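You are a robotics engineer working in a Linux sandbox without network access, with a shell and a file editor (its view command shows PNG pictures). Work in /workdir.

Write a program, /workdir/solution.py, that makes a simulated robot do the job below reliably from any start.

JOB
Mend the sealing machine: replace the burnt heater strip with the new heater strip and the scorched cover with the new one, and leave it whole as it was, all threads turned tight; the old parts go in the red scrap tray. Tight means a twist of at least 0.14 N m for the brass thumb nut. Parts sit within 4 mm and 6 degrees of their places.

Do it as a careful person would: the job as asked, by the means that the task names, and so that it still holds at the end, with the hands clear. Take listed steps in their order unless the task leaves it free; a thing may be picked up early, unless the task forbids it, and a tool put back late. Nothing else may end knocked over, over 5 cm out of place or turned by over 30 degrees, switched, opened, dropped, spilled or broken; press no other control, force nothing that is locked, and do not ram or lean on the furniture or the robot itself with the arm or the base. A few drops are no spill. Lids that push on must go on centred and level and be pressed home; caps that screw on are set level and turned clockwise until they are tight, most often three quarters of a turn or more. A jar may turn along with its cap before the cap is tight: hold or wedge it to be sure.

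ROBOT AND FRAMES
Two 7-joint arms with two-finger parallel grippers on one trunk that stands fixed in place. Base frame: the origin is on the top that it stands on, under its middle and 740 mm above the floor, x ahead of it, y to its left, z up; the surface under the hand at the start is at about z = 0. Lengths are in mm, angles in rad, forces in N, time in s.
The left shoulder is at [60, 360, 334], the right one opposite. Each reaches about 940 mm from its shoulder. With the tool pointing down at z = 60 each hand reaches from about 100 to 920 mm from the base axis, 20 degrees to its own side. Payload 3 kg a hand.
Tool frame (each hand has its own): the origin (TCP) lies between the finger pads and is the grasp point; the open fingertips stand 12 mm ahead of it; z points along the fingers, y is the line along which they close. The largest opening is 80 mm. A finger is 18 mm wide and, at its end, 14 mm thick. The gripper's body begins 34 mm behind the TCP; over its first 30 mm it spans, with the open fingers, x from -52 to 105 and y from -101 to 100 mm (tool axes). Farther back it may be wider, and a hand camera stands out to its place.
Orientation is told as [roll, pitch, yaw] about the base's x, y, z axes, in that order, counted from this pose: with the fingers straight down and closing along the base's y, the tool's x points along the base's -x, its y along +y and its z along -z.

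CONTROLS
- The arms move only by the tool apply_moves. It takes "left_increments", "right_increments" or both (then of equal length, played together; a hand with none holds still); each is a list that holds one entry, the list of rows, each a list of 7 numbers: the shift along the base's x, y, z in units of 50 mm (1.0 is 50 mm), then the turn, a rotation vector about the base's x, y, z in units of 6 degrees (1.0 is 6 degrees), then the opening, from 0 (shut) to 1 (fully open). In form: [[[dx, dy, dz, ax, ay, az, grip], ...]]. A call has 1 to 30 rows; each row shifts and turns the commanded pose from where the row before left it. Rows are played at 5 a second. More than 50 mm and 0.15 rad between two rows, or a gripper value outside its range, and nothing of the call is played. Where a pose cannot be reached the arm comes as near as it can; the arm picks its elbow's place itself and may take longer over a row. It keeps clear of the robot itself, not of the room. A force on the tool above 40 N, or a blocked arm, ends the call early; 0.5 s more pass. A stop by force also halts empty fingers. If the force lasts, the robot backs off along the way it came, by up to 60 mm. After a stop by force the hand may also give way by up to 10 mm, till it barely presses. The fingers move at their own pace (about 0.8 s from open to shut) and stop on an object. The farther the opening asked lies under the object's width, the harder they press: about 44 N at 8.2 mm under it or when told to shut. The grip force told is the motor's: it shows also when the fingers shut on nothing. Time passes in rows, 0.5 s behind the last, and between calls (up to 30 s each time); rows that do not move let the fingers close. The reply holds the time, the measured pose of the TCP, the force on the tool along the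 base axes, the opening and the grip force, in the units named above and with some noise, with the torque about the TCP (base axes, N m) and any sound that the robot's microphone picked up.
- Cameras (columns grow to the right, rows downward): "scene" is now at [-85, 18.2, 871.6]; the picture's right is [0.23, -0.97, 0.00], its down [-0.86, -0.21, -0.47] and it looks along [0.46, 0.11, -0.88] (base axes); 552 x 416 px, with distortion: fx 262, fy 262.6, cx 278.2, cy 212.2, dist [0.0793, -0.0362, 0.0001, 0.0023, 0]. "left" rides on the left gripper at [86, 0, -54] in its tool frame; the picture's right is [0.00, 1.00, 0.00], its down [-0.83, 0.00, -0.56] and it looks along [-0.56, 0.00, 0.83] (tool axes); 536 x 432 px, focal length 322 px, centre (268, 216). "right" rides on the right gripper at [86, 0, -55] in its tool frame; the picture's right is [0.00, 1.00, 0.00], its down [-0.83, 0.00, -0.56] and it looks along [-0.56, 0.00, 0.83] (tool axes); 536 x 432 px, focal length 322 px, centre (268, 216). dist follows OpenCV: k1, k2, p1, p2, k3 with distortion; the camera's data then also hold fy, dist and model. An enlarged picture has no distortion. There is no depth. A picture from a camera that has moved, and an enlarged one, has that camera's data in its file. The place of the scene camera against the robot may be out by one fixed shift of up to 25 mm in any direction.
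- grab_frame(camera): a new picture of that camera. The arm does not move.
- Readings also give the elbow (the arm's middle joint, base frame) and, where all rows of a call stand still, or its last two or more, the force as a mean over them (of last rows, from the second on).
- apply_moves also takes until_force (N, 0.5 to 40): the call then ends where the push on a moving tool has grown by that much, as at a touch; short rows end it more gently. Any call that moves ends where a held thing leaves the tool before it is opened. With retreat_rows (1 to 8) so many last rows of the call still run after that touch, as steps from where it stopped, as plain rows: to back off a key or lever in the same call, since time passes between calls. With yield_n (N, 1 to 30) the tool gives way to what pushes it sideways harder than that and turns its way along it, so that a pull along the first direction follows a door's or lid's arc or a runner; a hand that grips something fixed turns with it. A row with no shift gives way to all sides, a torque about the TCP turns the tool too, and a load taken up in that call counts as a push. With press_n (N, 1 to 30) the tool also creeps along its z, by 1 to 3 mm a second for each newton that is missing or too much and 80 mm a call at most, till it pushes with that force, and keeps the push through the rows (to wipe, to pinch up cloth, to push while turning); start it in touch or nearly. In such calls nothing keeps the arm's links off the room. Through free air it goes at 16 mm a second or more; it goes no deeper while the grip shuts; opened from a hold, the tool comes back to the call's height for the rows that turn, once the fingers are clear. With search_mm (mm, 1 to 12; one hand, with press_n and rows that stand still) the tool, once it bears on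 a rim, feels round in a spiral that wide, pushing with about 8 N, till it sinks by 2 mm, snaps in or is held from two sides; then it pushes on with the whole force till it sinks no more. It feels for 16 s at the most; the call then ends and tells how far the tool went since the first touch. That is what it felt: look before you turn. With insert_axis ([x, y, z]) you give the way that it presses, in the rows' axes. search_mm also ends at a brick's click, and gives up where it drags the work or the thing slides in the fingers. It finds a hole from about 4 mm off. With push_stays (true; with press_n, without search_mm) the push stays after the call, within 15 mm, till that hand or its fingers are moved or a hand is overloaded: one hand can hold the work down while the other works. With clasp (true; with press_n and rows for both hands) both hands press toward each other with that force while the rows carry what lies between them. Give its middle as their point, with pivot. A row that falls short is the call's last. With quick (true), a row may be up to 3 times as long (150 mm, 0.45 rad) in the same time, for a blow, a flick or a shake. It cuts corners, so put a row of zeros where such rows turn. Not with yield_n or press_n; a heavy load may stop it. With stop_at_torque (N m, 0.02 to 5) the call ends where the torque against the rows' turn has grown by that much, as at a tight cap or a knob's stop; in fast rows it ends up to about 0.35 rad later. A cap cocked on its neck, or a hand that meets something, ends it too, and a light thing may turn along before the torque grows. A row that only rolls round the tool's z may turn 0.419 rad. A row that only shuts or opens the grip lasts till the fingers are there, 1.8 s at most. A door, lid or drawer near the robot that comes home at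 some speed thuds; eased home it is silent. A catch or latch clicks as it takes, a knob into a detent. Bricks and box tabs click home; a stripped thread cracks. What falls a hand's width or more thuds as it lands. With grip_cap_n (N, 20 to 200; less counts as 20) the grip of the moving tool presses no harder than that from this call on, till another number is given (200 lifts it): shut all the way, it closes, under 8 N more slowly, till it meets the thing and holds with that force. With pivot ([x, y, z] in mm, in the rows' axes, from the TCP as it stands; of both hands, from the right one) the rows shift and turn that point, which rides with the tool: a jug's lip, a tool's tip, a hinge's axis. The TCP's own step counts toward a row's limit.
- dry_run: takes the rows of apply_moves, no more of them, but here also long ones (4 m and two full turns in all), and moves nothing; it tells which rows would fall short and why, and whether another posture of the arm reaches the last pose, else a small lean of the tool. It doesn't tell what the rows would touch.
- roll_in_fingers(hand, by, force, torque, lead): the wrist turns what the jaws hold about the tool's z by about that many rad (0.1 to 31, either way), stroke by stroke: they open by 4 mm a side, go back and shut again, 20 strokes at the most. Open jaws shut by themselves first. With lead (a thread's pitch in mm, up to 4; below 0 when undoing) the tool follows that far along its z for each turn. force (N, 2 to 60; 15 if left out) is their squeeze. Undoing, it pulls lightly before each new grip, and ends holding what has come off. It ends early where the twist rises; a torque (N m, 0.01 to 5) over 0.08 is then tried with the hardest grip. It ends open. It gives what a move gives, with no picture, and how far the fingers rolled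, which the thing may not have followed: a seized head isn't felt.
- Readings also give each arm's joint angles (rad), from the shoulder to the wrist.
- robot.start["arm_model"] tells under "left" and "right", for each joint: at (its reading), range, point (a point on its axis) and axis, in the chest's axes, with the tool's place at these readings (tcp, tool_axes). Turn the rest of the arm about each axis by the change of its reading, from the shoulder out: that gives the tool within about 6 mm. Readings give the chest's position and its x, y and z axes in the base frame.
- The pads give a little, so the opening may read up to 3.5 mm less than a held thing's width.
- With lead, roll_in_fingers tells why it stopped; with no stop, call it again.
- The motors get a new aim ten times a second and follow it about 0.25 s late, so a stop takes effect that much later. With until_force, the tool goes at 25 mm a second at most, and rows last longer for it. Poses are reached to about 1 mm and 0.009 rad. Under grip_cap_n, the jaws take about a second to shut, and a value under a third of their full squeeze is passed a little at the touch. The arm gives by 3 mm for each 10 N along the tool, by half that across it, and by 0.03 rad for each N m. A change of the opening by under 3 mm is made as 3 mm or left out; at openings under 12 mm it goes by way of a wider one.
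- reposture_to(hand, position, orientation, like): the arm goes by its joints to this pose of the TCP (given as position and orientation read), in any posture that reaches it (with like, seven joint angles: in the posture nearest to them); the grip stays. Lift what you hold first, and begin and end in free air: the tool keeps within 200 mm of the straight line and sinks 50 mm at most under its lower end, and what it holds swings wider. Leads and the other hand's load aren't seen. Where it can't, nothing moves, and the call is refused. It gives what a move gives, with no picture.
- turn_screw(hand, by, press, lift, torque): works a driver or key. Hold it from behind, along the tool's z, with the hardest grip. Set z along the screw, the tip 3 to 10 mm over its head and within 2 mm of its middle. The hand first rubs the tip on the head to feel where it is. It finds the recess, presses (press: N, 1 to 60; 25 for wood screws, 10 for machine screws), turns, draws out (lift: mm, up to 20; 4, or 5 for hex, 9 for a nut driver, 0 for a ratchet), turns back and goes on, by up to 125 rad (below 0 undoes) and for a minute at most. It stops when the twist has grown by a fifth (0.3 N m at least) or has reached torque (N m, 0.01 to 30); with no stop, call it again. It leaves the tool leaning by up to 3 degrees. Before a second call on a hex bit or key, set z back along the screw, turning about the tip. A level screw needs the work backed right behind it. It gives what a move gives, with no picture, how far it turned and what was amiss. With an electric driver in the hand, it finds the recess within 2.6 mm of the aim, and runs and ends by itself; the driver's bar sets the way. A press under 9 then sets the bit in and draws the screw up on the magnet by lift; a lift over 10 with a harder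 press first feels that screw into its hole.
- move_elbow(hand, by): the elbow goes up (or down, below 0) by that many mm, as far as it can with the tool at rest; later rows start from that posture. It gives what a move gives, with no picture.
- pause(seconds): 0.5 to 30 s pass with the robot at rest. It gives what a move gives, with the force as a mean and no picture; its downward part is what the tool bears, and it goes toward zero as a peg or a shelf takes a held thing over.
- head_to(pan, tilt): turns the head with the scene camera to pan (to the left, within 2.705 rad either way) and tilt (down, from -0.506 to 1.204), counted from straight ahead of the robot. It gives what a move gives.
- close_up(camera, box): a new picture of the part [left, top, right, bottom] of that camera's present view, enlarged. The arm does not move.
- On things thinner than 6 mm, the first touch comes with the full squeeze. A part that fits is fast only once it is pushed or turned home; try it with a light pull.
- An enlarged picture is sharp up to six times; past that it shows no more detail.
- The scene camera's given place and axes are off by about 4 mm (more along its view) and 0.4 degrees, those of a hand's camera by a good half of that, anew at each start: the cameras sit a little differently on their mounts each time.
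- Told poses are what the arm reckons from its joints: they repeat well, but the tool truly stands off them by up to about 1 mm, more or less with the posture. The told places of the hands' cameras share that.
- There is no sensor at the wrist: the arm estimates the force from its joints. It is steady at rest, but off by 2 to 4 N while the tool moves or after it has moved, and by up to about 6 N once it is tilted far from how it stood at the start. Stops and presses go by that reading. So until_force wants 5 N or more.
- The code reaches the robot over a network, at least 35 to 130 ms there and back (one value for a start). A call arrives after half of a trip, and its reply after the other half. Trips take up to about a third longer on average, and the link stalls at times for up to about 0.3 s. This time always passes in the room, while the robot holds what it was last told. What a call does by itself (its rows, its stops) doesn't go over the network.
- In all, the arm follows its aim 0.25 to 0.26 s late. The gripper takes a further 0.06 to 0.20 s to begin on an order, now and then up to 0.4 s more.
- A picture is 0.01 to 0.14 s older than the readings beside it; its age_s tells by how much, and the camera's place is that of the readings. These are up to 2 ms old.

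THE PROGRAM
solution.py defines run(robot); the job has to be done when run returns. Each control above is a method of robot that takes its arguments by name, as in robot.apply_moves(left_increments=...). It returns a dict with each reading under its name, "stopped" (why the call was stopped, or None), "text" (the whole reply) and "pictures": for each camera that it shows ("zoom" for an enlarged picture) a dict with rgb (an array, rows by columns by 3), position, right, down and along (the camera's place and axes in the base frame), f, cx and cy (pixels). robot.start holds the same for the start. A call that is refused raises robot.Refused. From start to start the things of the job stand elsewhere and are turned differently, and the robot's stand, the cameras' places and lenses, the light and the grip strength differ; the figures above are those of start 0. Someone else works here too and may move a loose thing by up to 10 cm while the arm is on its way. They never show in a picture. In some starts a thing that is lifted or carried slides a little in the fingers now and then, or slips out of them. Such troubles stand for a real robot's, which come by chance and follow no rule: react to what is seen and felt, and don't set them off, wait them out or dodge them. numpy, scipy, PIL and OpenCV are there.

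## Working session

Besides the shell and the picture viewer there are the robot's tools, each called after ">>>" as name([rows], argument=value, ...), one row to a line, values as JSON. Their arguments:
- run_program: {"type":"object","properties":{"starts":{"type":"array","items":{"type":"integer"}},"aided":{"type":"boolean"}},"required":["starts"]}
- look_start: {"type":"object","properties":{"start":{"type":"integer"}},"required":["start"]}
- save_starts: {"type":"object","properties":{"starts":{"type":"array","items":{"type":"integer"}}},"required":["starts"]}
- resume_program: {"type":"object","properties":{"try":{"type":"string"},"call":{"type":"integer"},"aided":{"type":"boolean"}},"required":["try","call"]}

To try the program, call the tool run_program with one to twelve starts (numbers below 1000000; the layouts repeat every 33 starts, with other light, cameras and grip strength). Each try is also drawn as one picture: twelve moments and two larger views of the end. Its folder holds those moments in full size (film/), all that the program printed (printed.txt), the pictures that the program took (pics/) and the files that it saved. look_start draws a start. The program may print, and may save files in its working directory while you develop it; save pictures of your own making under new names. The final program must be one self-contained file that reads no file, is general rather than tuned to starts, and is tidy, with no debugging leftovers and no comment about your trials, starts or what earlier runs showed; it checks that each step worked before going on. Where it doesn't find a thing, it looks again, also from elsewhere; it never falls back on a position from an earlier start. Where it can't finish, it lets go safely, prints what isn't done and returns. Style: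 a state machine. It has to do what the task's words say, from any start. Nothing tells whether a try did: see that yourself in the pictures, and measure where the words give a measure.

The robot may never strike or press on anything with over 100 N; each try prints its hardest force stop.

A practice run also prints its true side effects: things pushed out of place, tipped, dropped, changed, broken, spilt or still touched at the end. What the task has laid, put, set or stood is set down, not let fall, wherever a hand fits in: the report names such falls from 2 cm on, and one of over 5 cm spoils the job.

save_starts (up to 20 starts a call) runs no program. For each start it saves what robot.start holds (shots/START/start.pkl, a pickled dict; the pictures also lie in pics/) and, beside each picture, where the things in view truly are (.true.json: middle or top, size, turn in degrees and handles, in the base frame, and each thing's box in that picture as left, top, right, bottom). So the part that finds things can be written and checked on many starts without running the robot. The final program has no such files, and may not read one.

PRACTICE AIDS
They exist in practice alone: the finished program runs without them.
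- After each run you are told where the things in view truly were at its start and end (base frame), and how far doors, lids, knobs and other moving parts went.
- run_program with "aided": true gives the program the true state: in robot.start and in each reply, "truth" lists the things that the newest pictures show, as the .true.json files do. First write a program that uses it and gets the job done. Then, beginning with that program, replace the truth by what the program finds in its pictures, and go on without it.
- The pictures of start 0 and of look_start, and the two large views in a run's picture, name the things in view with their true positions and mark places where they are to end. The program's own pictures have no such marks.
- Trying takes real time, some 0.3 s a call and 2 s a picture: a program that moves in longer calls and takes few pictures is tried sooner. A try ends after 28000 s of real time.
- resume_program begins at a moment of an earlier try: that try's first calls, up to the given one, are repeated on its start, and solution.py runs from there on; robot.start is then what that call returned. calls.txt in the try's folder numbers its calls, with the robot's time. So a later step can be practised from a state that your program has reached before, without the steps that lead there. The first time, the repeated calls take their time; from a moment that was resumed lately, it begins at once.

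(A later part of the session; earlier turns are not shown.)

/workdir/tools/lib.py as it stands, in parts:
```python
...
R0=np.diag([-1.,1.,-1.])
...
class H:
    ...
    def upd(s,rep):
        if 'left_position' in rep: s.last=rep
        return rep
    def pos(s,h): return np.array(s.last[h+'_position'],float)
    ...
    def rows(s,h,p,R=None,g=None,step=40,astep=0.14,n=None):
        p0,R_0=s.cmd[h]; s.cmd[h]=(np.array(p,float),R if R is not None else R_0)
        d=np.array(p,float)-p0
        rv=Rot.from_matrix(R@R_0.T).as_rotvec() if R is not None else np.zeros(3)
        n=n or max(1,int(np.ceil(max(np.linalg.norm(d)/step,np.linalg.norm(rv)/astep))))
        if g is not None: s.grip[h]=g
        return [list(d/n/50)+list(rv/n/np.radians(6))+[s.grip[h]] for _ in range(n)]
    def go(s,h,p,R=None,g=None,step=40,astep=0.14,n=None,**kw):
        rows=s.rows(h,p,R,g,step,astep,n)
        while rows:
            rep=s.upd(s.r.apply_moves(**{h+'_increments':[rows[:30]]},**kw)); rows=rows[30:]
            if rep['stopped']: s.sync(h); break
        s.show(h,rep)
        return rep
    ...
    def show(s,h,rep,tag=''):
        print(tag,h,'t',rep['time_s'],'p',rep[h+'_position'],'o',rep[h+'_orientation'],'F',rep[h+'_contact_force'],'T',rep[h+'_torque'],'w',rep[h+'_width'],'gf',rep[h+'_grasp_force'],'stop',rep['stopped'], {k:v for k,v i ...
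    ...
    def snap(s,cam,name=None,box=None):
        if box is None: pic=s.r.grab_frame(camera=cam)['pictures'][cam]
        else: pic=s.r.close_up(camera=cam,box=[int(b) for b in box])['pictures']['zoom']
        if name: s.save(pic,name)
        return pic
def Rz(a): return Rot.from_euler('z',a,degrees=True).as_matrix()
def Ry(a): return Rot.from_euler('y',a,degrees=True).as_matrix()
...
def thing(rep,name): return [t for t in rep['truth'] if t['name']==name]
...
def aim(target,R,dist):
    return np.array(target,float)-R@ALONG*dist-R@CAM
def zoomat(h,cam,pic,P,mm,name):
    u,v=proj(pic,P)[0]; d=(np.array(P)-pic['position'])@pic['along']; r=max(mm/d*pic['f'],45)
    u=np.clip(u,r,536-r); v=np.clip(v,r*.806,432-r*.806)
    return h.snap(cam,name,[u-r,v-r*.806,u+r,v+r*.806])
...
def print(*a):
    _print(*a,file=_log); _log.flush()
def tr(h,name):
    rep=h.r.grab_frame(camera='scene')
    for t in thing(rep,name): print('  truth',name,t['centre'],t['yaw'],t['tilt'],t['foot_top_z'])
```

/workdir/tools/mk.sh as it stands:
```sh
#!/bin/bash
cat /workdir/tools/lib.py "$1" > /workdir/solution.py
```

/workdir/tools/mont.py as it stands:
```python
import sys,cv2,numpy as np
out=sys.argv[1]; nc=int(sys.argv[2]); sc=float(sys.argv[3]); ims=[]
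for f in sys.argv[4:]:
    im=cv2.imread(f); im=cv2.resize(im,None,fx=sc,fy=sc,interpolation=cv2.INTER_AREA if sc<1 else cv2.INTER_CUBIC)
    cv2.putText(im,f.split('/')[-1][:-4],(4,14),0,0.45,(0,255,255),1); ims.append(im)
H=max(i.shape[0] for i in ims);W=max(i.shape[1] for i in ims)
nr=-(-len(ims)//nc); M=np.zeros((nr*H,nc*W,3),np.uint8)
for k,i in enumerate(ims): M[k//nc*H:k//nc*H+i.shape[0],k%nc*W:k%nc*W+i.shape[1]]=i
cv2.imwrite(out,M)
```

```bash
cd /workdir; cat runs/007_start0/log.txt
```

```text
arr e [-1.   0.3 -1.2] r(mrad) [-2.1   1.89 -2.16] F [-1.4, -1.3, 0.5] [0.864, 0.319, 0.319, 2.253, -0.175, 0.595, -0.309]
pause e [-1.   0.2 -0.9] r(mrad) [-0.1   2.   -0.16] F [-1.3, -1.2, 0.7] [0.862, 0.318, 0.319, 2.253, -0.175, 0.593, -0.309]
pause e [-1.   0.2 -0.9] r(mrad) [-0.1   2.   -0.16] F [-1.4, -1.4, 0.8] [0.862, 0.318, 0.319, 2.253, -0.175, 0.593, -0.309]
pause e [-1.   0.2 -0.9] r(mrad) [-0.1   2.   -0.16] F [-1.4, -1.2, 0.8] [0.862, 0.318, 0.319, 2.253, -0.175, 0.593, -0.309]
zero e [-1.   0.2 -0.9] r(mrad) [-0.1   2.   -0.16] F [-1.3, -1.2, 0.7] [0.862, 0.318, 0.319, 2.253, -0.175, 0.593, -0.309]
zero e [-1.   0.2 -0.9] r(mrad) [-0.1   2.   -0.16] F [-1.2, -1.2, 0.7] [0.862, 0.318, 0.319, 2.253, -0.175, 0.593, -0.309]
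x0.3 e [-1.   0.2 -0.9] r(mrad) [-0.1   2.   -0.16] F [-1.4, -1.2, 0.7] [0.862, 0.318, 0.319, 2.253, -0.175, 0.593, -0.309]
x0.6 e [ 0.   0.5 -0.9] r(mrad) [-2.1   1.89 -0.16] F [-2.0, -1.1, 0.3] [0.862, 0.319, 0.319, 2.251, -0.175, 0.593, -0.311]
x0.9 e [ 0.   0.5 -0.9] r(mrad) [-2.1   1.89 -0.16] F [-2.0, -1.0, 0.0] [0.862, 0.319, 0.319, 2.251, -0.175, 0.593, -0.311]
x1.2 e [ 0.   0.5 -0.9] r(mrad) [-0.1   2.   -0.16] F [-2.0, -1.0, 0.2] [0.862, 0.319, 0.319, 2.251, -0.175, 0.593, -0.311]
x1.5 e [ 1.1  0.8 -0.8] r(mrad) [-2.1   1.89 -0.16] F [-2.8, -0.8, -0.4] [0.86, 0.321, 0.319, 2.25, -0.176, 0.595, -0.312]
x1.8 e [ 1.   0.8 -0.9] r(mrad) [-2.1   1.89 -0.16] F [-2.7, -0.7, -0.5] [0.86, 0.321, 0.319, 2.25, -0.176, 0.595, -0.312]
x1.5 e [ 1.   0.8 -0.8] r(mrad) [-0.1   2.   -0.16] F [-2.8, -0.7, -0.5] [0.86, 0.321, 0.319, 2.25, -0.176, 0.595, -0.312]
x1.2 e [ 1.1  0.8 -0.8] r(mrad) [-0.1   2.   -0.16] F [-2.6, -0.9, -0.4] [0.86, 0.321, 0.319, 2.25, -0.176, 0.595, -0.312]
x0.9 e [-0.2  0.4 -1. ] r(mrad) [-0.1   2.   -0.16] F [-2.6, -0.4, -0.7] [0.862, 0.319, 0.319, 2.251, -0.176, 0.593, -0.311]
x0.6 e [-0.1  0.5 -1. ] r(mrad) [-0.1   2.   -0.16] F [-2.6, -0.4, -0.7] [0.862, 0.319, 0.319, 2.251, -0.176, 0.593, -0.311]
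x0.3 e [-0.1  0.4 -1. ] r(mrad) [-0.1   2.   -0.16] F [-2.6, -0.3, -0.8] [0.862, 0.319, 0.319, 2.251, -0.176, 0.593, -0.311]
x0.0 e [-1.   0.3 -1. ] r(mrad) [-0.1   2.   -0.16] F [-1.8, 0.6, -0.5] [0.862, 0.319, 0.321, 2.253, -0.176, 0.593, -0.309]
x-0.3 e [-0.9  0.3 -1. ] r(mrad) [-0.1   2.   -0.16] F [-1.8, 0.5, -0.7] [0.862, 0.319, 0.321, 2.253, -0.175, 0.593, -0.309]
x-0.6 e [-0.9  0.3 -1. ] r(mrad) [-0.1   2.   -0.16] F [-1.8, 0.6, -0.7] [0.862, 0.319, 0.321, 2.253, -0.175, 0.593, -0.309]
x-0.9 e [-0.9  0.3 -1. ] r(mrad) [-2.1   1.89 -0.16] F [-1.9, 0.6, -0.6] [0.862, 0.319, 0.321, 2.253, -0.175, 0.593, -0.309]
yaw0.0 e [-0.9  0.3 -1. ] r(mrad) [-0.1   2.   -0.16] F [-1.8, 0.5, -0.5] [0.862, 0.319, 0.321, 2.253, -0.175, 0.593, -0.309]
yaw1.7 e [-0.9  0.3 -1. ] r(mrad) [-0.1   2.   -0.16] F [-1.7, 0.5, -0.6] [0.862, 0.319, 0.321, 2.253, -0.175, 0.593, -0.309]
yaw3.5 e [-0.9  0.3 -1. ] r(mrad) [-0.1   2.   -0.16] F [-1.8, 0.5, -0.5] [0.862, 0.319, 0.321, 2.253, -0.175, 0.593, -0.309]
yaw5.2 e [-0.9  0.3 -1. ] r(mrad) [-0.1   2.   -0.16] F [-1.8, 0.5, -0.6] [0.862, 0.319, 0.321, 2.253, -0.175, 0.593, -0.309]
yaw7.0 e [-0.9  0.3 -1.1] r(mrad) [-2.11  1.88  8.84] F [-2.3, 0.3, -0.4] [0.86, 0.319, 0.321, 2.253, -0.176, 0.593, -0.318]
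yaw5.2 e [-0.9  0.3 -1.1] r(mrad) [-0.11  2.    8.84] F [-2.4, 0.3, -0.5] [0.86, 0.319, 0.321, 2.253, -0.176, 0.593, -0.316]
yaw3.5 e [-0.9  0.3 -1. ] r(mrad) [-0.11  2.    8.84] F [-2.3, 0.4, -0.3] [0.86, 0.319, 0.321, 2.253, -0.176, 0.593, -0.316]
yaw1.7 e [-0.9  0.2 -0.7] r(mrad) [-2.1   1.89 -1.16] F [-2.0, -0.1, -0.9] [0.862, 0.318, 0.321, 2.253, -0.175, 0.593, -0.309]
yaw0.0 e [-0.9  0.2 -0.7] r(mrad) [-0.1   2.   -0.16] F [-2.2, 0.0, -1.1] [0.862, 0.318, 0.321, 2.253, -0.175, 0.593, -0.309]
yaw-1.7 e [-0.9  0.2 -0.7] r(mrad) [-0.1   2.   -0.16] F [-2.2, -0.1, -1.0] [0.862, 0.318, 0.321, 2.253, -0.175, 0.593, -0.309]
yaw-3.5 e [-0.9  0.2 -0.7] r(mrad) [-0.1   2.   -0.16] F [-2.2, -0.1, -1.1] [0.862, 0.318, 0.321, 2.253, -0.175, 0.593, -0.309]
yaw-5.2 e [-0.9  0.2 -0.7] r(mrad) [-0.1   2.   -0.16] F [-2.0, 0.0, -0.9] [0.862, 0.318, 0.321, 2.253, -0.175, 0.593, -0.309]
z0.0 e [-0.9  0.2 -0.7] r(mrad) [-0.1   2.   -0.16] F [-2.1, -0.2, -1.0] [0.862, 0.318, 0.321, 2.253, -0.175, 0.593, -0.309]
z2.0 e [-0.7  0.2 -0.3] r(mrad) [-0.1   2.   -0.16] F [-1.7, 0.3, -1.6] [0.862, 0.321, 0.319, 2.253, -0.178, 0.59, -0.307]
z4.0 e [-0.7  0.1 -0.5] r(mrad) [-2.1   1.89 -0.16] F [-2.7, 0.6, -0.9] [0.864, 0.326, 0.318, 2.253, -0.18, 0.586, -0.305]
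z6.0 e [-0.8  0.1 -1. ] r(mrad) [-2.1   1.89 -0.16] F [-2.0, 0.8, 0.4] [0.866, 0.332, 0.316, 2.253, -0.183, 0.581, -0.304]
z8.0 e [-0.8  0.3 -0.3] r(mrad) [-2.1   1.89 -0.16] F [-2.1, 1.4, 0.4] [0.866, 0.335, 0.316, 2.253, -0.187, 0.578, -0.302]
z10.0 e [-0.8  0.3 -1. ] r(mrad) [-2.1   1.89 -0.16] F [-1.1, 0.9, 1.4] [0.867, 0.342, 0.314, 2.253, -0.19, 0.572, -0.3]
z12.0 e [-0.6  0.5 -0.1] r(mrad) [-0.1   2.   -0.16] F [-0.2, 1.3, 1.0] [0.867, 0.346, 0.312, 2.251, -0.192, 0.569, -0.298]
z14.0 e [-0.6  0.3 -0.5] r(mrad) [-0.1   2.   -0.16] F [-1.3, 1.5, 0.8] [0.869, 0.351, 0.311, 2.251, -0.195, 0.565, -0.297]
z16.0 e [-0.7  0.3 -0.7] r(mrad) [-0.1   2.   -0.16] F [-1.3, 1.8, 0.6] [0.871, 0.354, 0.309, 2.251, -0.197, 0.56, -0.293]
z18.0 e [-0.7  0.2  0. ] r(mrad) [-0.1   2.   -0.16] F [-0.6, 1.9, 0.6] [0.871, 0.358, 0.307, 2.251, -0.201, 0.557, -0.291]
```

```bash
cd /workdir; cat >> tools/lib.py <<'E'
def fine(h,a,P,R,up=4):
    P=np.array(P,float); off=np.zeros(3)
    for i in range(3):
        h.go(a,P+off+[0,0,up],R); h.go(a,P+off,R,n=1)
        e=P-h.pos(a)
        if np.abs(e).max()<0.35: break
        off+=e
    return off
def grip(h,a,g,n=5): return h.go(a,h.cmd[a][0],None,g=g,n=n)
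def tail(rep): print(rep['text'][rep['text'].find('head pan'):].replace('\n',' | '))
E
cat > tools/e5.py <<'E'
def run(robot):
    h=H(robot); a='right'
    C=np.array([260.8,142.4,0]); R=Rz(93.2)@R0
    h.go(a,[450,50,330])
    h.go(a,C+[0,0,220],R,g=0.8)
    o=fine(h,a,C+[0,0,65.3],R)
    grip(h,a,0)
    h.go(a,C+o+[0,0,75],R,step=1)
    h.go(a,C+o+[0,0,120],R,step=15)
    h.go(a,[140,100,120],R)
    h.go(a,[140,100,22],R)
    h.go(a,[140,100,10],R,step=0.7,until_force=6)
    grip(h,a,0.8); tr(h,'clip frame')
    h.go(a,[140,100,140],R)
    h.go(a,C+[0,0,140],R,g=0.5)
    p=h.snap(a,'b0')
    o=fine(h,a,C+[0,0,68],R)
    h.go(a,h.cmd[a][0],None,g=0,n=5,grip_cap_n=20)
    h.snap(a,'b1')
    h.go(a,C+o+[0,0,80],R,step=2)
    h.go(a,C+o+[0,0,130],R)
    h.snap(a,'b2');tr(h,'scorched cover')
    R2=Rz(-2)@R0
    h.go(a,[281,-130,130],R2)
    h.go(a,[281,-130,30],R2)
    h.go(a,[281,-130,10],R2,step=0.7,until_force=6)
    grip(h,a,0.5); tr(h,'scorched cover')
    h.go(a,[281,-130,140],R2)
    N=np.array([268,14.6,0])
    h.go(a,N+[0,0,140],R,g=0.45)
    p=h.snap(a,'b3')
    o=fine(h,a,N+[0,0,81],R)
    p=h.snap(a,'b4')
    rep=h.upd(robot.roll_in_fingers(hand=a,by=-6.28,force=15,torque=0.4,lead=-1.0)); h.show(a,rep); tail(rep)
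    tr(h,'brass thumb nut'); h.snap(a,'b5')
E
tools/mk.sh tools/e5.py
```

```text
(no output)
```

>>> run_program(starts=[0], aided=true)

```text
start 0: the program ran to its end; ended at 78 s after 47 calls; force stops 0; side effects: none; picture: runs/008_start0/film.png
truly, at the start (base frame, mm): bar sealer middle [286.0, 144.0, 44.0], turned -87.0 degrees; new heater strip middle [255.0, 448.0, 21.0], turned -3.0 degrees; new cover middle [258.0, 510.0, 15.0], turned -3.0 degrees; clip frame middle [261.0, 142.0, 66.0], turned -87.0 degrees; brass thumb nut middle [253.0, 270.0, 74.0], turned -87.0 degrees; brass thumb nut middle [268.0, 14.0, 74.0], turned -87.0 degrees; burnt heater strip middle [261.0, 142.0, 65.0], turned -87.0 degrees; scorched cover middle [261.0, 142.0, 61.0], turned -87.0 degrees; red scrap tray top [281.0, -158.0, 6.0], turned -92.0 degrees; sealer leaflet middle [543.0, 155.0, 133.0], turned -87.0 degrees; bar sealer arm middle [382.0, 149.0, 122.0], turned to 135.0 degrees (shut 0.0, open 135.0); spares tray middle [256.0, 484.0, 9.0], turned -93.0 degrees
truly, at the end (base frame, mm): bar sealer middle [285.0, 143.0, 44.0], turned -87.0 degrees; new heater strip middle [255.0, 448.0, 21.0], turned -3.0 degrees; new cover middle [258.0, 510.0, 15.0], turned -3.0 degrees; clip frame middle [140.0, 100.0, 12.0], turned -87.0 degrees; brass thumb nut middle [253.0, 270.0, 74.0], turned -87.0 degrees; brass thumb nut middle [268.0, 14.0, 75.0], turned -110.0 degrees; burnt heater strip middle [260.0, 142.0, 65.0], turned -87.0 degrees; scorched cover middle [281.0, -130.0, 15.0], turned 178.0 degrees; red scrap tray top [281.0, -158.0, 6.0], turned -92.0 degrees; bar sealer arm middle [382.0, 149.0, 122.0], turned to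 135.0 degrees (shut 0.0, open 135.0); red scrap tray middle [281.0, -158.0, 12.0], turned -92.0 degrees; sealer leaflet middle [543.0, 155.0, 133.0], turned -87.0 degrees; spares tray middle [256.0, 484.0, 9.0], turned -93.0 degrees
truly, parts that move: bar sealer arm turns from 0 (shut) to 135 (open) degrees: 135 at the start, 135 to 135 on the way, 135 at the end
```

```bash
cd /workdir/runs/008_start0; cat log.txt | cut -c1-420; tail -3 calls.txt; python3 ../../tools/mont.py /workdir/pics/m.png 3 0.9 b[0-5].png
```

```text
 right t 1.6 p [449.5, 49.4, 329.2] o [0.002, -0.003, -0.002] F [-0.3, 1.0, -0.1] T [0.05, -0.04, 0.15] w 79.9 gf 0.0 stop None {}
 right t 4.5 p [260.3, 142.3, 219.1] o [-0.002, 0.005, 1.635] F [0.4, 0.0, -0.5] T [0.17, -0.06, 0.13] w 64.1 gf 0.1 stop None {}
 right t 5.9 p [260.3, 143.0, 68.7] o [0.0, 0.005, 1.63] F [-2.3, -0.5, -0.4] T [0.06, -0.21, 0.19] w 64.1 gf 0.1 stop None {}
 right t 6.7 p [260.4, 142.9, 64.6] o [0.0, 0.004, 1.63] F [-1.3, -0.2, -0.2] T [0.08, -0.16, 0.18] w 64.1 gf 0.0 stop None {}
 right t 7.4 p [260.8, 141.9, 69.1] o [-0.002, 0.004, 1.63] F [-0.7, -1.1, -1.0] T [0.15, -0.03, 0.12] w 64.1 gf 0.0 stop None {}
 right t 8.2 p [260.9, 142.2, 65.0] o [0.0, 0.004, 1.63] F [-1.4, 0.3, -0.6] T [0.05, -0.15, 0.16] w 64.1 gf 0.1 stop None {}
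 right t 10.1 p [260.5, 142.3, 65.2] o [-0.002, 0.004, 1.63] F [-0.7, 0.0, -1.0] T [-0.01, -0.18, 0.2] w 45.4 gf 44.3 stop None {'left_mean force': [-0.23, 0.1, -0.02], 'right_mean force': [-1.23, -0.38, -0.37]}
 right t 12.7 p [261.3, 141.8, 74.9] o [-0.002, 0.004, 1.63] F [-1.3, -1.8, -1.2] T [0.14, -0.14, -0.05] w 45.4 gf 44.3 stop None {'heard': 'pop'}
 right t 13.8 p [260.5, 141.4, 120.3] o [0.0, 0.005, 1.63] F [-0.9, 0.3, -1.9] T [0.0, -0.01, -0.01] w 45.4 gf 43.8 stop None {}
 right t 15.2 p [138.9, 99.6, 119.7] o [-0.002, 0.0, 1.628] F [0.4, 1.0, -0.8] T [0.06, 0.04, 0.14] w 45.4 gf 43.8 stop None {}
 right t 16.4 p [139.3, 100.0, 21.5] o [-0.002, 0.002, 1.628] F [-0.5, -0.2, -0.5] T [0.06, -0.07, 0.13] w 45.4 gf 44.0 stop None {}
 right t 19.2 p [139.7, 99.6, 17.0] o [-0.009, -0.002, 1.623] F [0.8, 1.3, 0.1] T [-0.04, 0.04, 0.11] w 45.4 gf 43.9 stop stopped in row 11 (right hand): the force on the tool changed by as much as was asked; the commanded pose now lies on the row's line, as far along as the tool got {}
 right t 20.9 p [139.8, 99.6, 17.5] o [-0.004, 0.0, 1.622] F [-0.6, 0.5, 1.5] T [-0.01, -0.12, 0.09] w 64.4 gf 0.1 stop None {'left_mean force': [-0.2, -0.06, 0.04], 'right_mean force': [-0.83, 0.63, 1.15]}
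  truth clip frame [140.0, 100.0, 12.0] -87.0 0 [0.0, 24.0]
 right t 22.4 p [140.0, 99.8, 139.7] o [0.007, -0.004, 1.632] F [-1.1, 1.0, -0.9] T [0.01, -0.17, -0.02] w 64.4 gf 0.1 stop None {}
 right t 23.7 p [261.9, 142.5, 139.3] o [0.009, 0.007, 1.631] F [-0.6, 0.9, 0.7] T [-0.14, -0.07, 0.03] w 40.3 gf 0.1 stop None {}
 right t 24.7 p [260.3, 142.6, 71.5] o [0.009, 0.003, 1.632] F [-1.4, 1.7, -1.6] T [-0.05, -0.11, 0.12] w 40.3 gf 0.1 stop None {}
 right t 25.5 p [260.7, 142.8, 68.0] o [0.009, 0.002, 1.634] F [-0.1, 1.3, -0.6] T [-0.05, -0.09, 0.24] w 40.3 gf 0.1 stop None {}
 right t 26.3 p [260.8, 142.7, 72.0] o [0.009, 0.002, 1.634] F [-0.2, 1.6, -1.9] T [-0.11, 0.0, 0.04] w 40.3 gf 0.1 stop None {}
 right t 27.0 p [260.7, 142.2, 67.4] o [0.009, 0.002, 1.634] F [-1.2, 2.1, -0.3] T [-0.09, -0.07, 0.24] w 40.3 gf 0.1 stop None {}
 right t 27.8 p [260.7, 142.7, 72.4] o [0.009, 0.002, 1.634] F [-1.6, 1.0, -0.8] T [-0.02, -0.1, 0.09] w 40.3 gf 0.1 stop None {}
 right t 28.5 p [260.8, 142.4, 67.9] o [0.009, 0.002, 1.634] F [1.1, 0.8, -2.5] T [0.0, 0.11, 0.22] w 40.3 gf 0.0 stop None {}
 right t 31.3 p [261.0, 142.5, 68.8] o [0.007, 0.002, 1.634] F [-0.5, -0.2, -1.4] T [0.1, -0.03, 0.1] w 20.9 gf 17.3 stop None {'left_mean force': [-0.45, 0.15, 0.06], 'right_mean force': [-0.14, -0.14, -1.64]}
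 right t 33.1 p [260.4, 142.6, 80.0] o [0.009, 0.002, 1.634] F [-0.7, 0.3, -1.9] T [0.02, -0.08, -0.05] w 20.9 gf 16.7 stop None {}
 right t 34.1 p [261.0, 141.9, 130.0] o [0.009, 0.003, 1.634] F [-0.6, 0.2, 0.4] T [0.0, -0.06, 0.06] w 20.9 gf 16.9 stop None {}
  truth scorched cover [261.0, 142.0, 122.0] -86.0 0 [113.0, 131.0]
 right t 37.2 p [281.1, -130.1, 130.8] o [0.01, 0.007, -0.035] F [-1.4, 0.9, -0.6] T [-0.05, -0.04, 0.02] w 20.9 gf 17.4 stop None {}
 right t 38.4 p [281.7, -129.5, 31.0] o [0.01, 0.007, -0.032] F [-0.3, 0.3, -0.3] T [0.03, -0.1, 0.17] w 20.9 gf 16.8 stop None {}
 right t 41.8 p [281.5, -130.1, 22.8] o [0.007, 0.003, -0.031] F [-0.9, 1.4, 0.4] T [-0.08, -0.09, 0.24] w 20.9 gf 16.9 stop stopped in row 15 (right hand): the force on the tool changed by as much as was asked; the commanded pose now lies on the row's line, as far along as the tool got {}
 right t 43.6 p [281.6, -130.1, 22.7] o [0.009, 0.002, -0.031] F [-0.8, 1.3, 0.6] T [-0.07, -0.09, 0.22] w 39.6 gf 0.1 stop None {'left_mean force': [-0.22, -0.27, 0.07], 'right_mean force': [-0.7, 1.45, 0.65]}
  truth scorched cover [281.0, -130.0, 15.0] 178.0 0 [6.0, 24.0]
 right t 44.8 p [280.7, -130.7, 139.8] o [0.002, 0.002, -0.031] F [-1.8, 0.5, -1.5] T [0.17, -0.11, -0.06] w 39.6 gf 0.0 stop None {}
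 right t 47.8 p [267.6, 14.4, 139.8] o [-0.002, 0.0, 1.634] F [-1.5, 0.9, -2.8] T [0.04, -0.24, 0.14] w 35.6 gf 0.1 stop None {}
 right t 48.8 p [266.9, 13.8, 85.2] o [0.0, 0.0, 1.63] F [-2.4, 0.6, 1.4] T [0.03, -0.21, 0.14] w 35.6 gf 0.0 stop None {}
 right t 49.6 p [267.2, 13.8, 81.6] o [-0.002, -0.002, 1.63] F [-2.3, -0.3, 0.1] T [0.01, -0.17, 0.19] w 35.6 gf 0.1 stop None {}
 right t 50.3 p [268.0, 15.1, 84.7] o [-0.002, -0.002, 1.63] F [-1.8, -0.7, -0.5] T [0.11, -0.19, 0.02] w 35.6 gf 0.2 stop None {}
 right t 51.1 p [268.0, 15.1, 80.6] o [-0.002, -0.002, 1.63] F [-0.5, 0.5, -0.9] T [0.1, -0.05, 0.12] w 35.6 gf 0.0 stop None {}
 right t 51.8 p [268.1, 13.8, 84.6] o [-0.002, -0.002, 1.63] F [-1.4, 1.0, -0.7] T [0.01, -0.09, -0.05] w 35.6 gf 0.0 stop None {}
 right t 52.6 p [268.4, 14.1, 81.0] o [-0.002, -0.002, 1.63] F [-0.7, 0.8, 0.2] T [0.03, 0.01, 0.13] w 35.6 gf 0.1 stop None {}
 right t 77.8 p [267.7, 13.7, 82.2] o [-0.001, 0.004, -1.522] F [-0.4, 1.2, 0.2] T [0.01, 0.03, 0.18] w 33.8 gf 0.0 stop None {'left_mean force': [-0.1, -0.17, 0.36], 'right_mean force': [-0.31, 1.34, 0.39], 'fingers rolled': -6.283, 'strokes': 3}
head pan, tilt: [0.237, 1.075] | fingers rolled: -6.283 | strokes: 3
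  truth brass thumb nut [253.0, 270.0, 74.0] -87.0 0 [67.0, 81.0]
  truth brass thumb nut [268.0, 14.0, 75.0] -110.0 0 [68.0, 82.0]
45 77.8 s roll_in_fingers
46 77.8 s grab_frame
47 77.9 s grab_frame
```

View /workdir/pics/m.png

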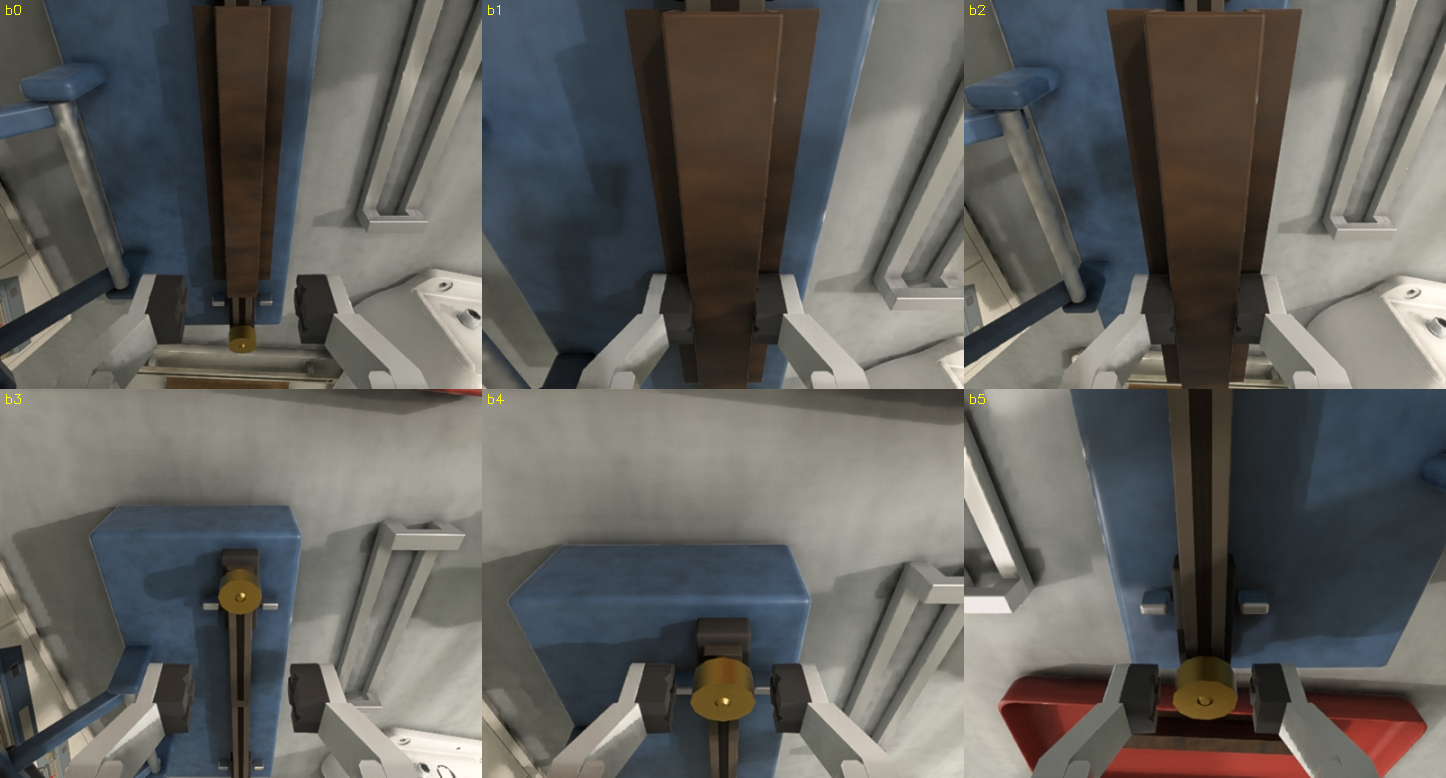

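```bash
cd /workdir; cat > tools/e6.py <<'E'
def run(robot):
    h=H(robot); a='right'
    for i in range(6):
        rep=h.upd(robot.roll_in_fingers(hand=a,by=-12.56,force=15,torque=0.4,lead=-1.0)); h.show(a,rep); tail(rep)
        tr(h,'brass thumb nut'); h.snap(a,'c%d'%i)
        if rep[a+'_grasp_force']>3: break
E
tools/mk.sh tools/e6.py
```

```text
(no output)
```

>>> resume_program(try="runs/008_start0", call=47, aided=true)

```text
start 0: the program ran to its end; ended at 239 s after 9 calls; force stops 0; side effects: post nut is still touched; picture: runs/009_start0/film.png
truly, at the start (base frame, mm): bar sealer middle [286.0, 144.0, 44.0], turned -87.0 degrees; new heater strip middle [255.0, 448.0, 21.0], turned -3.0 degrees; new cover middle [258.0, 510.0, 15.0], turned -3.0 degrees; clip frame middle [261.0, 142.0, 66.0], turned -87.0 degrees; brass thumb nut middle [253.0, 270.0, 74.0], turned -87.0 degrees; brass thumb nut middle [268.0, 14.0, 74.0], turned -87.0 degrees; burnt heater strip middle [261.0, 142.0, 65.0], turned -87.0 degrees; scorched cover middle [261.0, 142.0, 61.0], turned -87.0 degrees; red scrap tray top [281.0, -158.0, 6.0], turned -92.0 degrees; sealer leaflet middle [543.0, 155.0, 133.0], turned -87.0 degrees; bar sealer arm middle [382.0, 149.0, 122.0], turned to 135.0 degrees (shut 0.0, open 135.0); spares tray middle [256.0, 484.0, 9.0], turned -93.0 degrees
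truly, at the end (base frame, mm): bar sealer middle [284.0, 143.0, 44.0], turned -87.0 degrees; new heater strip middle [255.0, 448.0, 21.0], turned -3.0 degrees; new cover middle [258.0, 510.0, 15.0], turned -3.0 degrees; clip frame middle [140.0, 100.0, 12.0], turned -87.0 degrees; brass thumb nut middle [253.0, 270.0, 74.0], turned -87.0 degrees; brass thumb nut middle [267.0, 14.0, 84.0], turned 91.0 degrees; burnt heater strip middle [259.0, 142.0, 65.0], turned -87.0 degrees; scorched cover middle [281.0, -130.0, 15.0], turned 178.0 degrees; bar sealer arm middle [381.0, 148.0, 122.0], turned to 135.0 degrees (shut 0.0, open 135.0); red scrap tray middle [281.0, -158.0, 12.0], turned -92.0 degrees; sealer leaflet middle [543.0, 155.0, 133.0], turned -87.0 degrees; spares tray middle [256.0, 484.0, 9.0], turned -93.0 degrees
truly, parts that move: bar sealer arm turns from 0 (shut) to 135 (open) degrees: 135 at the start, 135 to 135 on the way, 135 at the end
```

```bash
cd /workdir/runs/009*; cat log.txt | cut -c1-520; tail -3 calls.txt; python3 ../../tools/mont.py /workdir/pics/m.png 3 0.7 c[0-5].png
```

```text
 right t 136.3 p [266.2, 14.0, 85.3] o [-0.004, 0.004, -1.508] F [-1.7, 1.0, -1.5] T [-0.1, -0.2, -0.02] w 32.0 gf 0.1 stop None {'left_mean force': [-0.09, -0.09, 0.33], 'right_mean force': [-1.77, 0.89, -1.41], 'fingers rolled': -12.566, 'strokes': 5}
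head pan, tilt: [0.237, 1.075] | fingers rolled: -12.566 | strokes: 5
  truth brass thumb nut [253.0, 270.0, 74.0] -87.0 0 [67.0, 81.0]
  truth brass thumb nut [266.0, 14.0, 76.0] -109.0 0 [69.0, 83.0]
 right t 194.9 p [266.0, 14.0, 87.4] o [0.003, -0.007, -1.513] F [-1.6, 1.0, -1.7] T [-0.19, -0.11, 0.16] w 32.0 gf 0.1 stop None {'left_mean force': [-0.01, -0.11, 0.31], 'right_mean force': [-1.53, 0.96, -1.63], 'fingers rolled': -12.566, 'strokes': 5}
head pan, tilt: [0.237, 1.075] | fingers rolled: -12.566 | strokes: 5
  truth brass thumb nut [253.0, 270.0, 74.0] -87.0 0 [67.0, 81.0]
  truth brass thumb nut [266.0, 14.0, 78.0] -110.0 0 [71.0, 85.0]
 right t 238.8 p [266.6, 13.6, 93.7] o [0.005, -0.006, -1.164] F [-0.3, 0.6, -2.0] T [-0.08, 0.01, -0.05] w 20.2 gf 16.3 stop it has come off its thread and is still held {'fingers rolled': -9.774, 'strokes': 4}
head pan, tilt: [0.237, 1.075] | fingers rolled: -9.774 | strokes: 4 | stopped: it has come off its thread and is still held
  truth brass thumb nut [253.0, 270.0, 74.0] -87.0 0 [67.0, 81.0]
  truth brass thumb nut [267.0, 14.0, 84.0] 91.0 1 [77.0, 91.0]
54 238.8 s roll_in_fingers
55 238.8 s grab_frame
56 238.9 s grab_frame
```

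```bash
cd /workdir; cat >> tools/lib.py <<'E'
def dry(h,a,wps):
    p0,R_0=h.cmd[a]; rows=[]
    for p,R in wps:
        p=np.array(p,float); rv=Rot.from_matrix(R@R_0.T).as_rotvec()
        rows.append(list((p-p0)/50)+list(rv/np.radians(6))+[h.grip[a]]); p0,R_0=p,R
    return h.r.dry_run(**{a+'_increments':[rows]})
E
cat > tools/e7.py <<'E'
import time
def run(robot):
    h=H(robot); a='left'
    h.go('right',[450,-150,330]); h.go(a,[380,480,260])
    t0=time.time()
    first=True
    for (x,y,yaw) in [(255,448,-3),(271,401,-6),(261,474,12),(266,462,-17),(295,435,-6)]:
        for lean in (0,12,24):
            R=Rz(yaw)@Ry(lean)@R0
            rep=dry(h,a,[([x+60,y,160],R),([x,y,100],R),([x,y,28],R)])
            if first: print(rep); first=False
            print(x,y,yaw,lean,rep['text'][:260].replace('\n',' | '))
    for (x,y) in [(204,156),(245,158),(203,122),(195,58)]:
        for lean in (0,12,24):
            R=Rz(-90)@Ry(lean)@R0
            rep=dry(h,a,[([330,300,200],Rz(-45)@Ry(lean)@R0),([x+30,y,200],R),([x,y,130],R),([x,y,73],R)])
            print(x,y,lean,rep['text'][:260].replace('\n',' | '))
    print(time.time()-t0)
E
tools/mk.sh tools/e7.py
```

```text
(no output)
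```

>>> run_program(starts=[0], aided=true)

```text
start 0: the program ran to its end; ended at 5 s after 29 calls; force stops 0; side effects: none; picture: runs/010_start0/film.png
truly, at the start (base frame, mm): bar sealer middle [286.0, 144.0, 44.0], turned -87.0 degrees; new heater strip middle [255.0, 448.0, 21.0], turned -3.0 degrees; new cover middle [258.0, 510.0, 15.0], turned -3.0 degrees; clip frame middle [261.0, 142.0, 66.0], turned -87.0 degrees; brass thumb nut middle [253.0, 270.0, 74.0], turned -87.0 degrees; brass thumb nut middle [268.0, 14.0, 74.0], turned -87.0 degrees; burnt heater strip middle [261.0, 142.0, 65.0], turned -87.0 degrees; scorched cover middle [261.0, 142.0, 61.0], turned -87.0 degrees; red scrap tray top [281.0, -158.0, 6.0], turned -92.0 degrees; sealer leaflet middle [543.0, 155.0, 133.0], turned -87.0 degrees; bar sealer arm middle [382.0, 149.0, 122.0], turned to 135.0 degrees (shut 0.0, open 135.0); spares tray middle [256.0, 484.0, 9.0], turned -93.0 degrees
truly, at the end (base frame, mm): bar sealer middle [286.0, 144.0, 44.0], turned -87.0 degrees; new heater strip middle [255.0, 448.0, 21.0], turned -3.0 degrees; new cover middle [258.0, 510.0, 15.0], turned -3.0 degrees; clip frame middle [261.0, 142.0, 66.0], turned -87.0 degrees; brass thumb nut middle [253.0, 270.0, 74.0], turned -87.0 degrees; brass thumb nut middle [268.0, 14.0, 74.0], turned -87.0 degrees; burnt heater strip middle [261.0, 142.0, 65.0], turned -87.0 degrees; scorched cover middle [261.0, 142.0, 61.0], turned -87.0 degrees; red scrap tray top [281.0, -158.0, 6.0], turned -92.0 degrees; spares tray middle [256.0, 484.0, 9.0], turned -93.0 degrees; bar sealer arm middle [382.0, 149.0, 122.0], turned to 135.0 degrees (shut 0.0, open 135.0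); red scrap tray middle [281.0, -158.0, 12.0], turned -92.0 degrees; sealer leaflet middle [543.0, 155.0, 133.0], turned -87.0 degrees
truly, parts that move: bar sealer arm turns from 0 (shut) to 135 (open) degrees: 135 at the start, 135 to 135 on the way, 135 at the end
```

```bash
cd /workdir/runs/010*; cat log.txt | cut -c1-420
```

```text
 right t 2.2 p [449.1, -150.1, 329.3] o [0.004, -0.001, 0.0] F [-1.7, 1.7, -0.1] T [-0.02, 0.0, 0.13] w 79.9 gf 0.0 stop None {}
 left t 3.3 p [379.6, 479.8, 259.2] o [0.004, 0.0, -0.001] F [-0.4, 0.0, -0.1] T [-0.12, -0.03, -0.01] w 79.9 gf 0.0 stop None {}
{'stopped': None, 'text': 'left hand would fall short: row 2, 3 (row 2: joint 4 at its end (1 is at the shoulder); short by 69.0 mm and 0.0 rad; another posture of the arm reaches the last pose)', 'left hand would fall short': 'row 2, 3 (row 2: joint 4 at its end (1 is at the shoulder); short by 69.0 mm and 0.0 rad; another posture of the arm reaches the last pose)', 'truth': [{'name': 'bar sealer', 'centre': [286.0,
255 448 -3 0 left hand would fall short: row 2, 3 (row 2: joint 4 at its end (1 is at the shoulder); short by 69.0 mm and 0.0 rad; another posture of the arm reaches the last pose)
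255 448 -3 12 left hand would fall short: row 2, 3 (row 2: joint 4 at its end (1 is at the shoulder); short by 7.0 mm and 0.0 rad; another posture of the arm reaches the last pose)
255 448 -3 24 every row is in reach
271 401 -6 0 left hand would fall short: row 2, 3 (row 2: the arm would meet the robot's body; short by 72.0 mm and 0.0 rad; another posture of the arm reaches the last pose)
271 401 -6 12 left hand would fall short: row 2 (row 2: joint 4 at its end (1 is at the shoulder); short by 11.0 mm and 0.0 rad; another posture of the arm reaches the last pose)
271 401 -6 24 every row is in reach
261 474 12 0 left hand would fall short: row 2, 3 (row 2: joint 4 at its end (1 is at the shoulder); short by 43.0 mm and 0.0 rad; another posture of the arm reaches the last pose)
261 474 12 12 every row is in reach
261 474 12 24 every row is in reach
266 462 -17 0 left hand would fall short: row 2, 3 (row 2: joint 2, 4 at its end (1 is at the shoulder); short by 44.0 mm and 0.0 rad; another posture of the arm reaches the last pose)
266 462 -17 12 every row is in reach
266 462 -17 24 every row is in reach
295 435 -6 0 left hand would fall short: row 2 (row 2: joint 4 at its end (1 is at the shoulder); short by 19.0 mm and 0.0 rad; another posture of the arm reaches the last pose)
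295 435 -6 12 every row is in reach
295 435 -6 24 every row is in reach
204 156 0 left hand would fall short: row 3, 4 (row 3: joint 2, 4 at its end (1 is at the shoulder); short by 28.0 mm and 0.0 rad; another posture of the arm reaches the last pose)
204 156 12 every row is in reach
204 156 24 every row is in reach
245 158 0 every row is in reach
245 158 12 every row is in reach
245 158 24 every row is in reach
203 122 0 every row is in reach
203 122 12 every row is in reach
203 122 24 every row is in reach
195 58 0 every row is in reach
195 58 12 every row is in reach
195 58 24 every row is in reach
3.7897379398345947
```

```bash
cd /workdir; cat > tools/e8.py <<'E'
import time
def run(robot):
    h=H(robot)
    print('t0',time.time())
    h.go('right',[450,-150,380]); 
    h.go('left',[400,420,380],R0,g=0.3)
    # right camera looks along +y at the left hand
    R=Rz(90)@Ry(-56)@R0
    h.go('right',aim([390,420,420],R,420),R)
    p=h.snap('right','h0'); zoomat(h,'right',p,[380,420,440],150,'h0z')
    h.go('left',[400,420,380],Rz(-90)@R0)
    p=h.snap('right','h1'); zoomat(h,'right',p,[400,420,440],150,'h1z')
    h.go('left',[400,420,380],Rz(-90)@Ry(-60)@R0)
    p=h.snap('right','h2'); zoomat(h,'right',p,[400,420,420],150,'h2z')
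    h.go('left',[400,480,380],Rz(-90)@Ry(60)@R0)
    h.go('left',[400,480,380],R0)
    h.go('right',[330,-100,330],Rz(90)@R0)
    s=thing(robot.start,'bar sealer')[0]; c=np.array(s['centre'])
    R=Rz(90)@Ry(-25)@R0
    T=c+[70,0,50]
    h.go('right',aim(T,R,330),R)
    p=h.snap('right','arm0'); zoomat(h,'right',p,T,100,'arm0z')
    R=Ry(20)@R0
    h.go('right',aim(T,R,250),R)
    p=h.snap('right','arm1'); zoomat(h,'right',p,T,100,'arm1z')
    for i in range(3): robot.pause(seconds=20)
    print('t1',time.time())
E
tools/mk.sh tools/e8.py
```

```text
(no output)
```

>>> run_program(starts=[0,1,24], aided=true)

```text
start 0: the program ran to its end; ended at 88 s after 23 calls; force stops 0; side effects: none; picture: runs/011_start0/film.png
truly, at the start (base frame, mm): bar sealer middle [286.0, 144.0, 44.0], turned -87.0 degrees; new heater strip middle [255.0, 448.0, 21.0], turned -3.0 degrees; new cover middle [258.0, 510.0, 15.0], turned -3.0 degrees; clip frame middle [261.0, 142.0, 66.0], turned -87.0 degrees; brass thumb nut middle [253.0, 270.0, 74.0], turned -87.0 degrees; brass thumb nut middle [268.0, 14.0, 74.0], turned -87.0 degrees; burnt heater strip middle [261.0, 142.0, 65.0], turned -87.0 degrees; scorched cover middle [261.0, 142.0, 61.0], turned -87.0 degrees; red scrap tray top [281.0, -158.0, 6.0], turned -92.0 degrees; sealer leaflet middle [543.0, 155.0, 133.0], turned -87.0 degrees; bar sealer arm middle [382.0, 149.0, 122.0], turned to 135.0 degrees (shut 0.0, open 135.0); spares tray middle [256.0, 484.0, 9.0], turned -93.0 degrees
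truly, at the end (base frame, mm): bar sealer middle [286.0, 144.0, 44.0], turned -87.0 degrees; new heater strip middle [255.0, 448.0, 21.0], turned -3.0 degrees; new cover middle [258.0, 510.0, 15.0], turned -3.0 degrees; clip frame middle [261.0, 142.0, 66.0], turned -87.0 degrees; brass thumb nut middle [253.0, 270.0, 74.0], turned -87.0 degrees; brass thumb nut middle [268.0, 14.0, 74.0], turned -87.0 degrees; burnt heater strip middle [261.0, 142.0, 65.0], turned -87.0 degrees; scorched cover middle [261.0, 142.0, 61.0], turned -87.0 degrees; red scrap tray top [281.0, -158.0, 6.0], turned -92.0 degrees; bar sealer arm middle [382.0, 149.0, 122.0], turned to 135.0 degrees (shut 0.0, open 135.0); sealer leaflet middle [543.0, 155.0, 133.0], turned -87.0 degrees; red scrap tray middle [281.0, -158.0, 12.0], turned -92.0 degrees; spares tray middle [256.0, 484.0, 9.0], turned -93.0 degrees
truly, parts that move: bar sealer arm turns from 0 (shut) to 135 (open) degrees: 135 at the start, 135 to 135 on the way, 135 at the end

start 1: the program ran to its end; ended at 87 s after 23 calls; force stops 0; side effects: none; picture: runs/011_start1/film.png
truly, at the start (base frame, mm): bar sealer middle [286.0, 125.0, 44.0], turned -90.0 degrees; new heater strip middle [331.0, 453.0, 21.0], turned 5.0 degrees; new cover middle [325.0, 515.0, 15.0], turned 5.0 degrees; clip frame middle [261.0, 125.0, 66.0], turned -90.0 degrees; brass thumb nut middle [262.0, 253.0, 74.0], turned -90.0 degrees; brass thumb nut middle [260.0, -3.0, 74.0], turned -90.0 degrees; burnt heater strip middle [261.0, 125.0, 65.0], turned -90.0 degrees; scorched cover middle [261.0, 125.0, 61.0], turned -90.0 degrees; red scrap tray top [294.0, -122.0, 6.0], turned -90.0 degrees;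 bar sealer arm middle [383.0, 124.0, 122.0], turned to 135.0 degrees (shut 0.0, open 135.0); sealer leaflet middle [572.0, 156.0, 133.0], turned -90.0 degrees; spares tray middle [327.0, 489.0, 9.0], turned -85.0 degrees; red scrap tray middle [294.0, -122.0, 12.0], turned -90.0 degrees
truly, at the end (base frame, mm): bar sealer middle [286.0, 125.0, 44.0], turned -90.0 degrees; new heater strip middle [331.0, 453.0, 21.0], turned 5.0 degrees; new cover middle [325.0, 515.0, 15.0], turned 5.0 degrees; clip frame middle [261.0, 125.0, 66.0], turned -90.0 degrees; brass thumb nut middle [262.0, 253.0, 74.0], turned -90.0 degrees; brass thumb nut middle [260.0, -3.0, 74.0], turned -90.0 degrees; burnt heater strip middle [261.0, 125.0, 65.0], turned -90.0 degrees; scorched cover middle [261.0, 125.0, 61.0], turned -90.0 degrees; red scrap tray top [294.0, -122.0, 6.0], turned -90.0 degrees; bar sealer arm middle [383.0, 124.0, 122.0], turned to 135.0 degrees (shut 0.0, open 135.0); sealer leaflet middle [572.0, 156.0, 133.0], turned -90.0 degrees; red scrap tray middle [294.0, -122.0, 12.0], turned -90.0 degrees; spares tray middle [327.0, 489.0, 9.0], turned -85.0 degrees
truly, parts that move: bar sealer arm turns from 0 (shut) to 135 (open) degrees: 135 at the start, 135 to 135 on the way, 135 at the end

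start 24: the program ran to its end; ended at 87 s after 23 calls; force stops 0; side effects: none; picture: runs/011_start24/film.png
truly, at the start (base frame, mm): bar sealer middle [225.0, 91.0, 44.0], turned -90.0 degrees; new heater strip middle [309.0, 404.0, 21.0], turned -2.0 degrees; new cover middle [312.0, 466.0, 15.0], turned -2.0 degrees; clip frame middle [200.0, 91.0, 66.0], turned -90.0 degrees; brass thumb nut middle [201.0, 219.0, 74.0], turned -90.0 degrees; brass thumb nut middle [200.0, -37.0, 74.0], turned -90.0 degrees; burnt heater strip middle [200.0, 91.0, 65.0], turned -90.0 degrees; scorched cover middle [200.0, 91.0, 61.0], turned -90.0 degrees; red scrap tray top [289.0, -214.0, 6.0], turned -90.0 degrees; sealer leaflet middle [455.0, 102.0, 133.0], turned -92.0 degrees; bar sealer arm middle [322.0, 91.0, 122.0], turned to 135.0 degrees (shut 0.0, open 135.0); spares tray middle [311.0, 440.0, 9.0], turned -92.0 degrees; red scrap tray middle [289.0, -214.0, 12.0], turned -90.0 degrees
truly, at the end (base frame, mm): bar sealer middle [225.0, 91.0, 44.0], turned -90.0 degrees; new heater strip middle [309.0, 404.0, 21.0], turned -2.0 degrees; new cover middle [312.0, 466.0, 15.0], turned -2.0 degrees; clip frame middle [200.0, 91.0, 66.0], turned -90.0 degrees; brass thumb nut middle [201.0, 219.0, 74.0], turned -90.0 degrees; brass thumb nut middle [200.0, -37.0, 74.0], turned -90.0 degrees; burnt heater strip middle [200.0, 91.0, 65.0], turned -90.0 degrees; scorched cover middle [200.0, 91.0, 61.0], turned -90.0 degrees; red scrap tray top [289.0, -214.0, 6.0], turned -90.0 degrees; bar sealer arm middle [322.0, 91.0, 122.0], turned to 135.0 degrees (shut 0.0, open 135.0); sealer leaflet middle [455.0, 102.0, 133.0], turned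 -92.0 degrees; spares tray middle [311.0, 440.0, 9.0], turned -92.0 degrees; red scrap tray middle [289.0, -214.0, 12.0], turned -90.0 degrees
truly, parts that move: bar sealer arm turns from 0 (shut) to 135 (open) degrees: 135 at the start, 135 to 135 on the way, 135 at the end
```

```bash
cd /workdir/runs/; ls; grep -h '^t[01]' 01[1-3]*/log.txt; cd 011*; grep -i 'reach' log.txt | cut -c1-400;  python3 ../../tools/mont.py /workdir/pics/m.png 3 1 h0z.png h1z.png h2z.png arm0z.png arm1z.png h0.png
```

```text
002_start1
004_start0
005_start0
006_start0
007_start0
008_start0
009_start0
010_start0
011_start0
011_start1
011_start24
t0 1798096570.9415374
t1 1798096647.0475144
t0 1798096570.9416528
t1 1798096648.2839093
t0 1798096572.262542
t1 1798096652.6921008bash: cd: too many arguments
grep: log.txt: No such file or directory
python3.13: can't open file '/workdir/runs/../../tools/mont.py': [Errno 2] No such file or directory
```

View /workdir/pics/m.png

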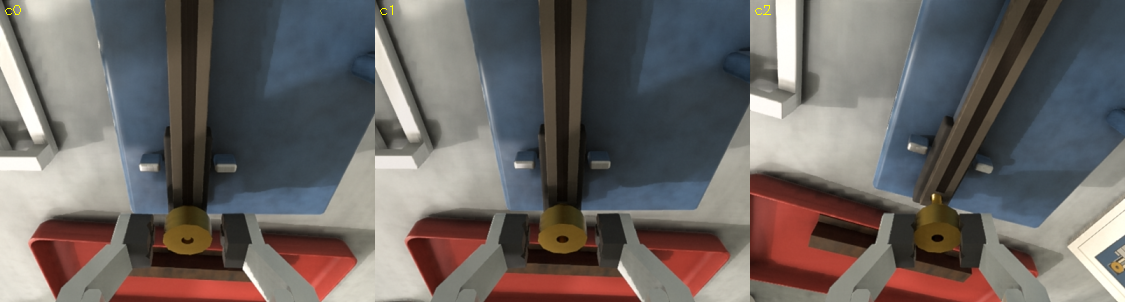

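```bash
cd /workdir/runs/011_start0; grep -i 'reach' log.txt | cut -c1-400;  python3 ../../tools/mont.py /workdir/pics/m.png 3 1 h0z.png h1z.png h2z.png arm0z.png arm1z.png h0.png
```

```text
(no output)
```

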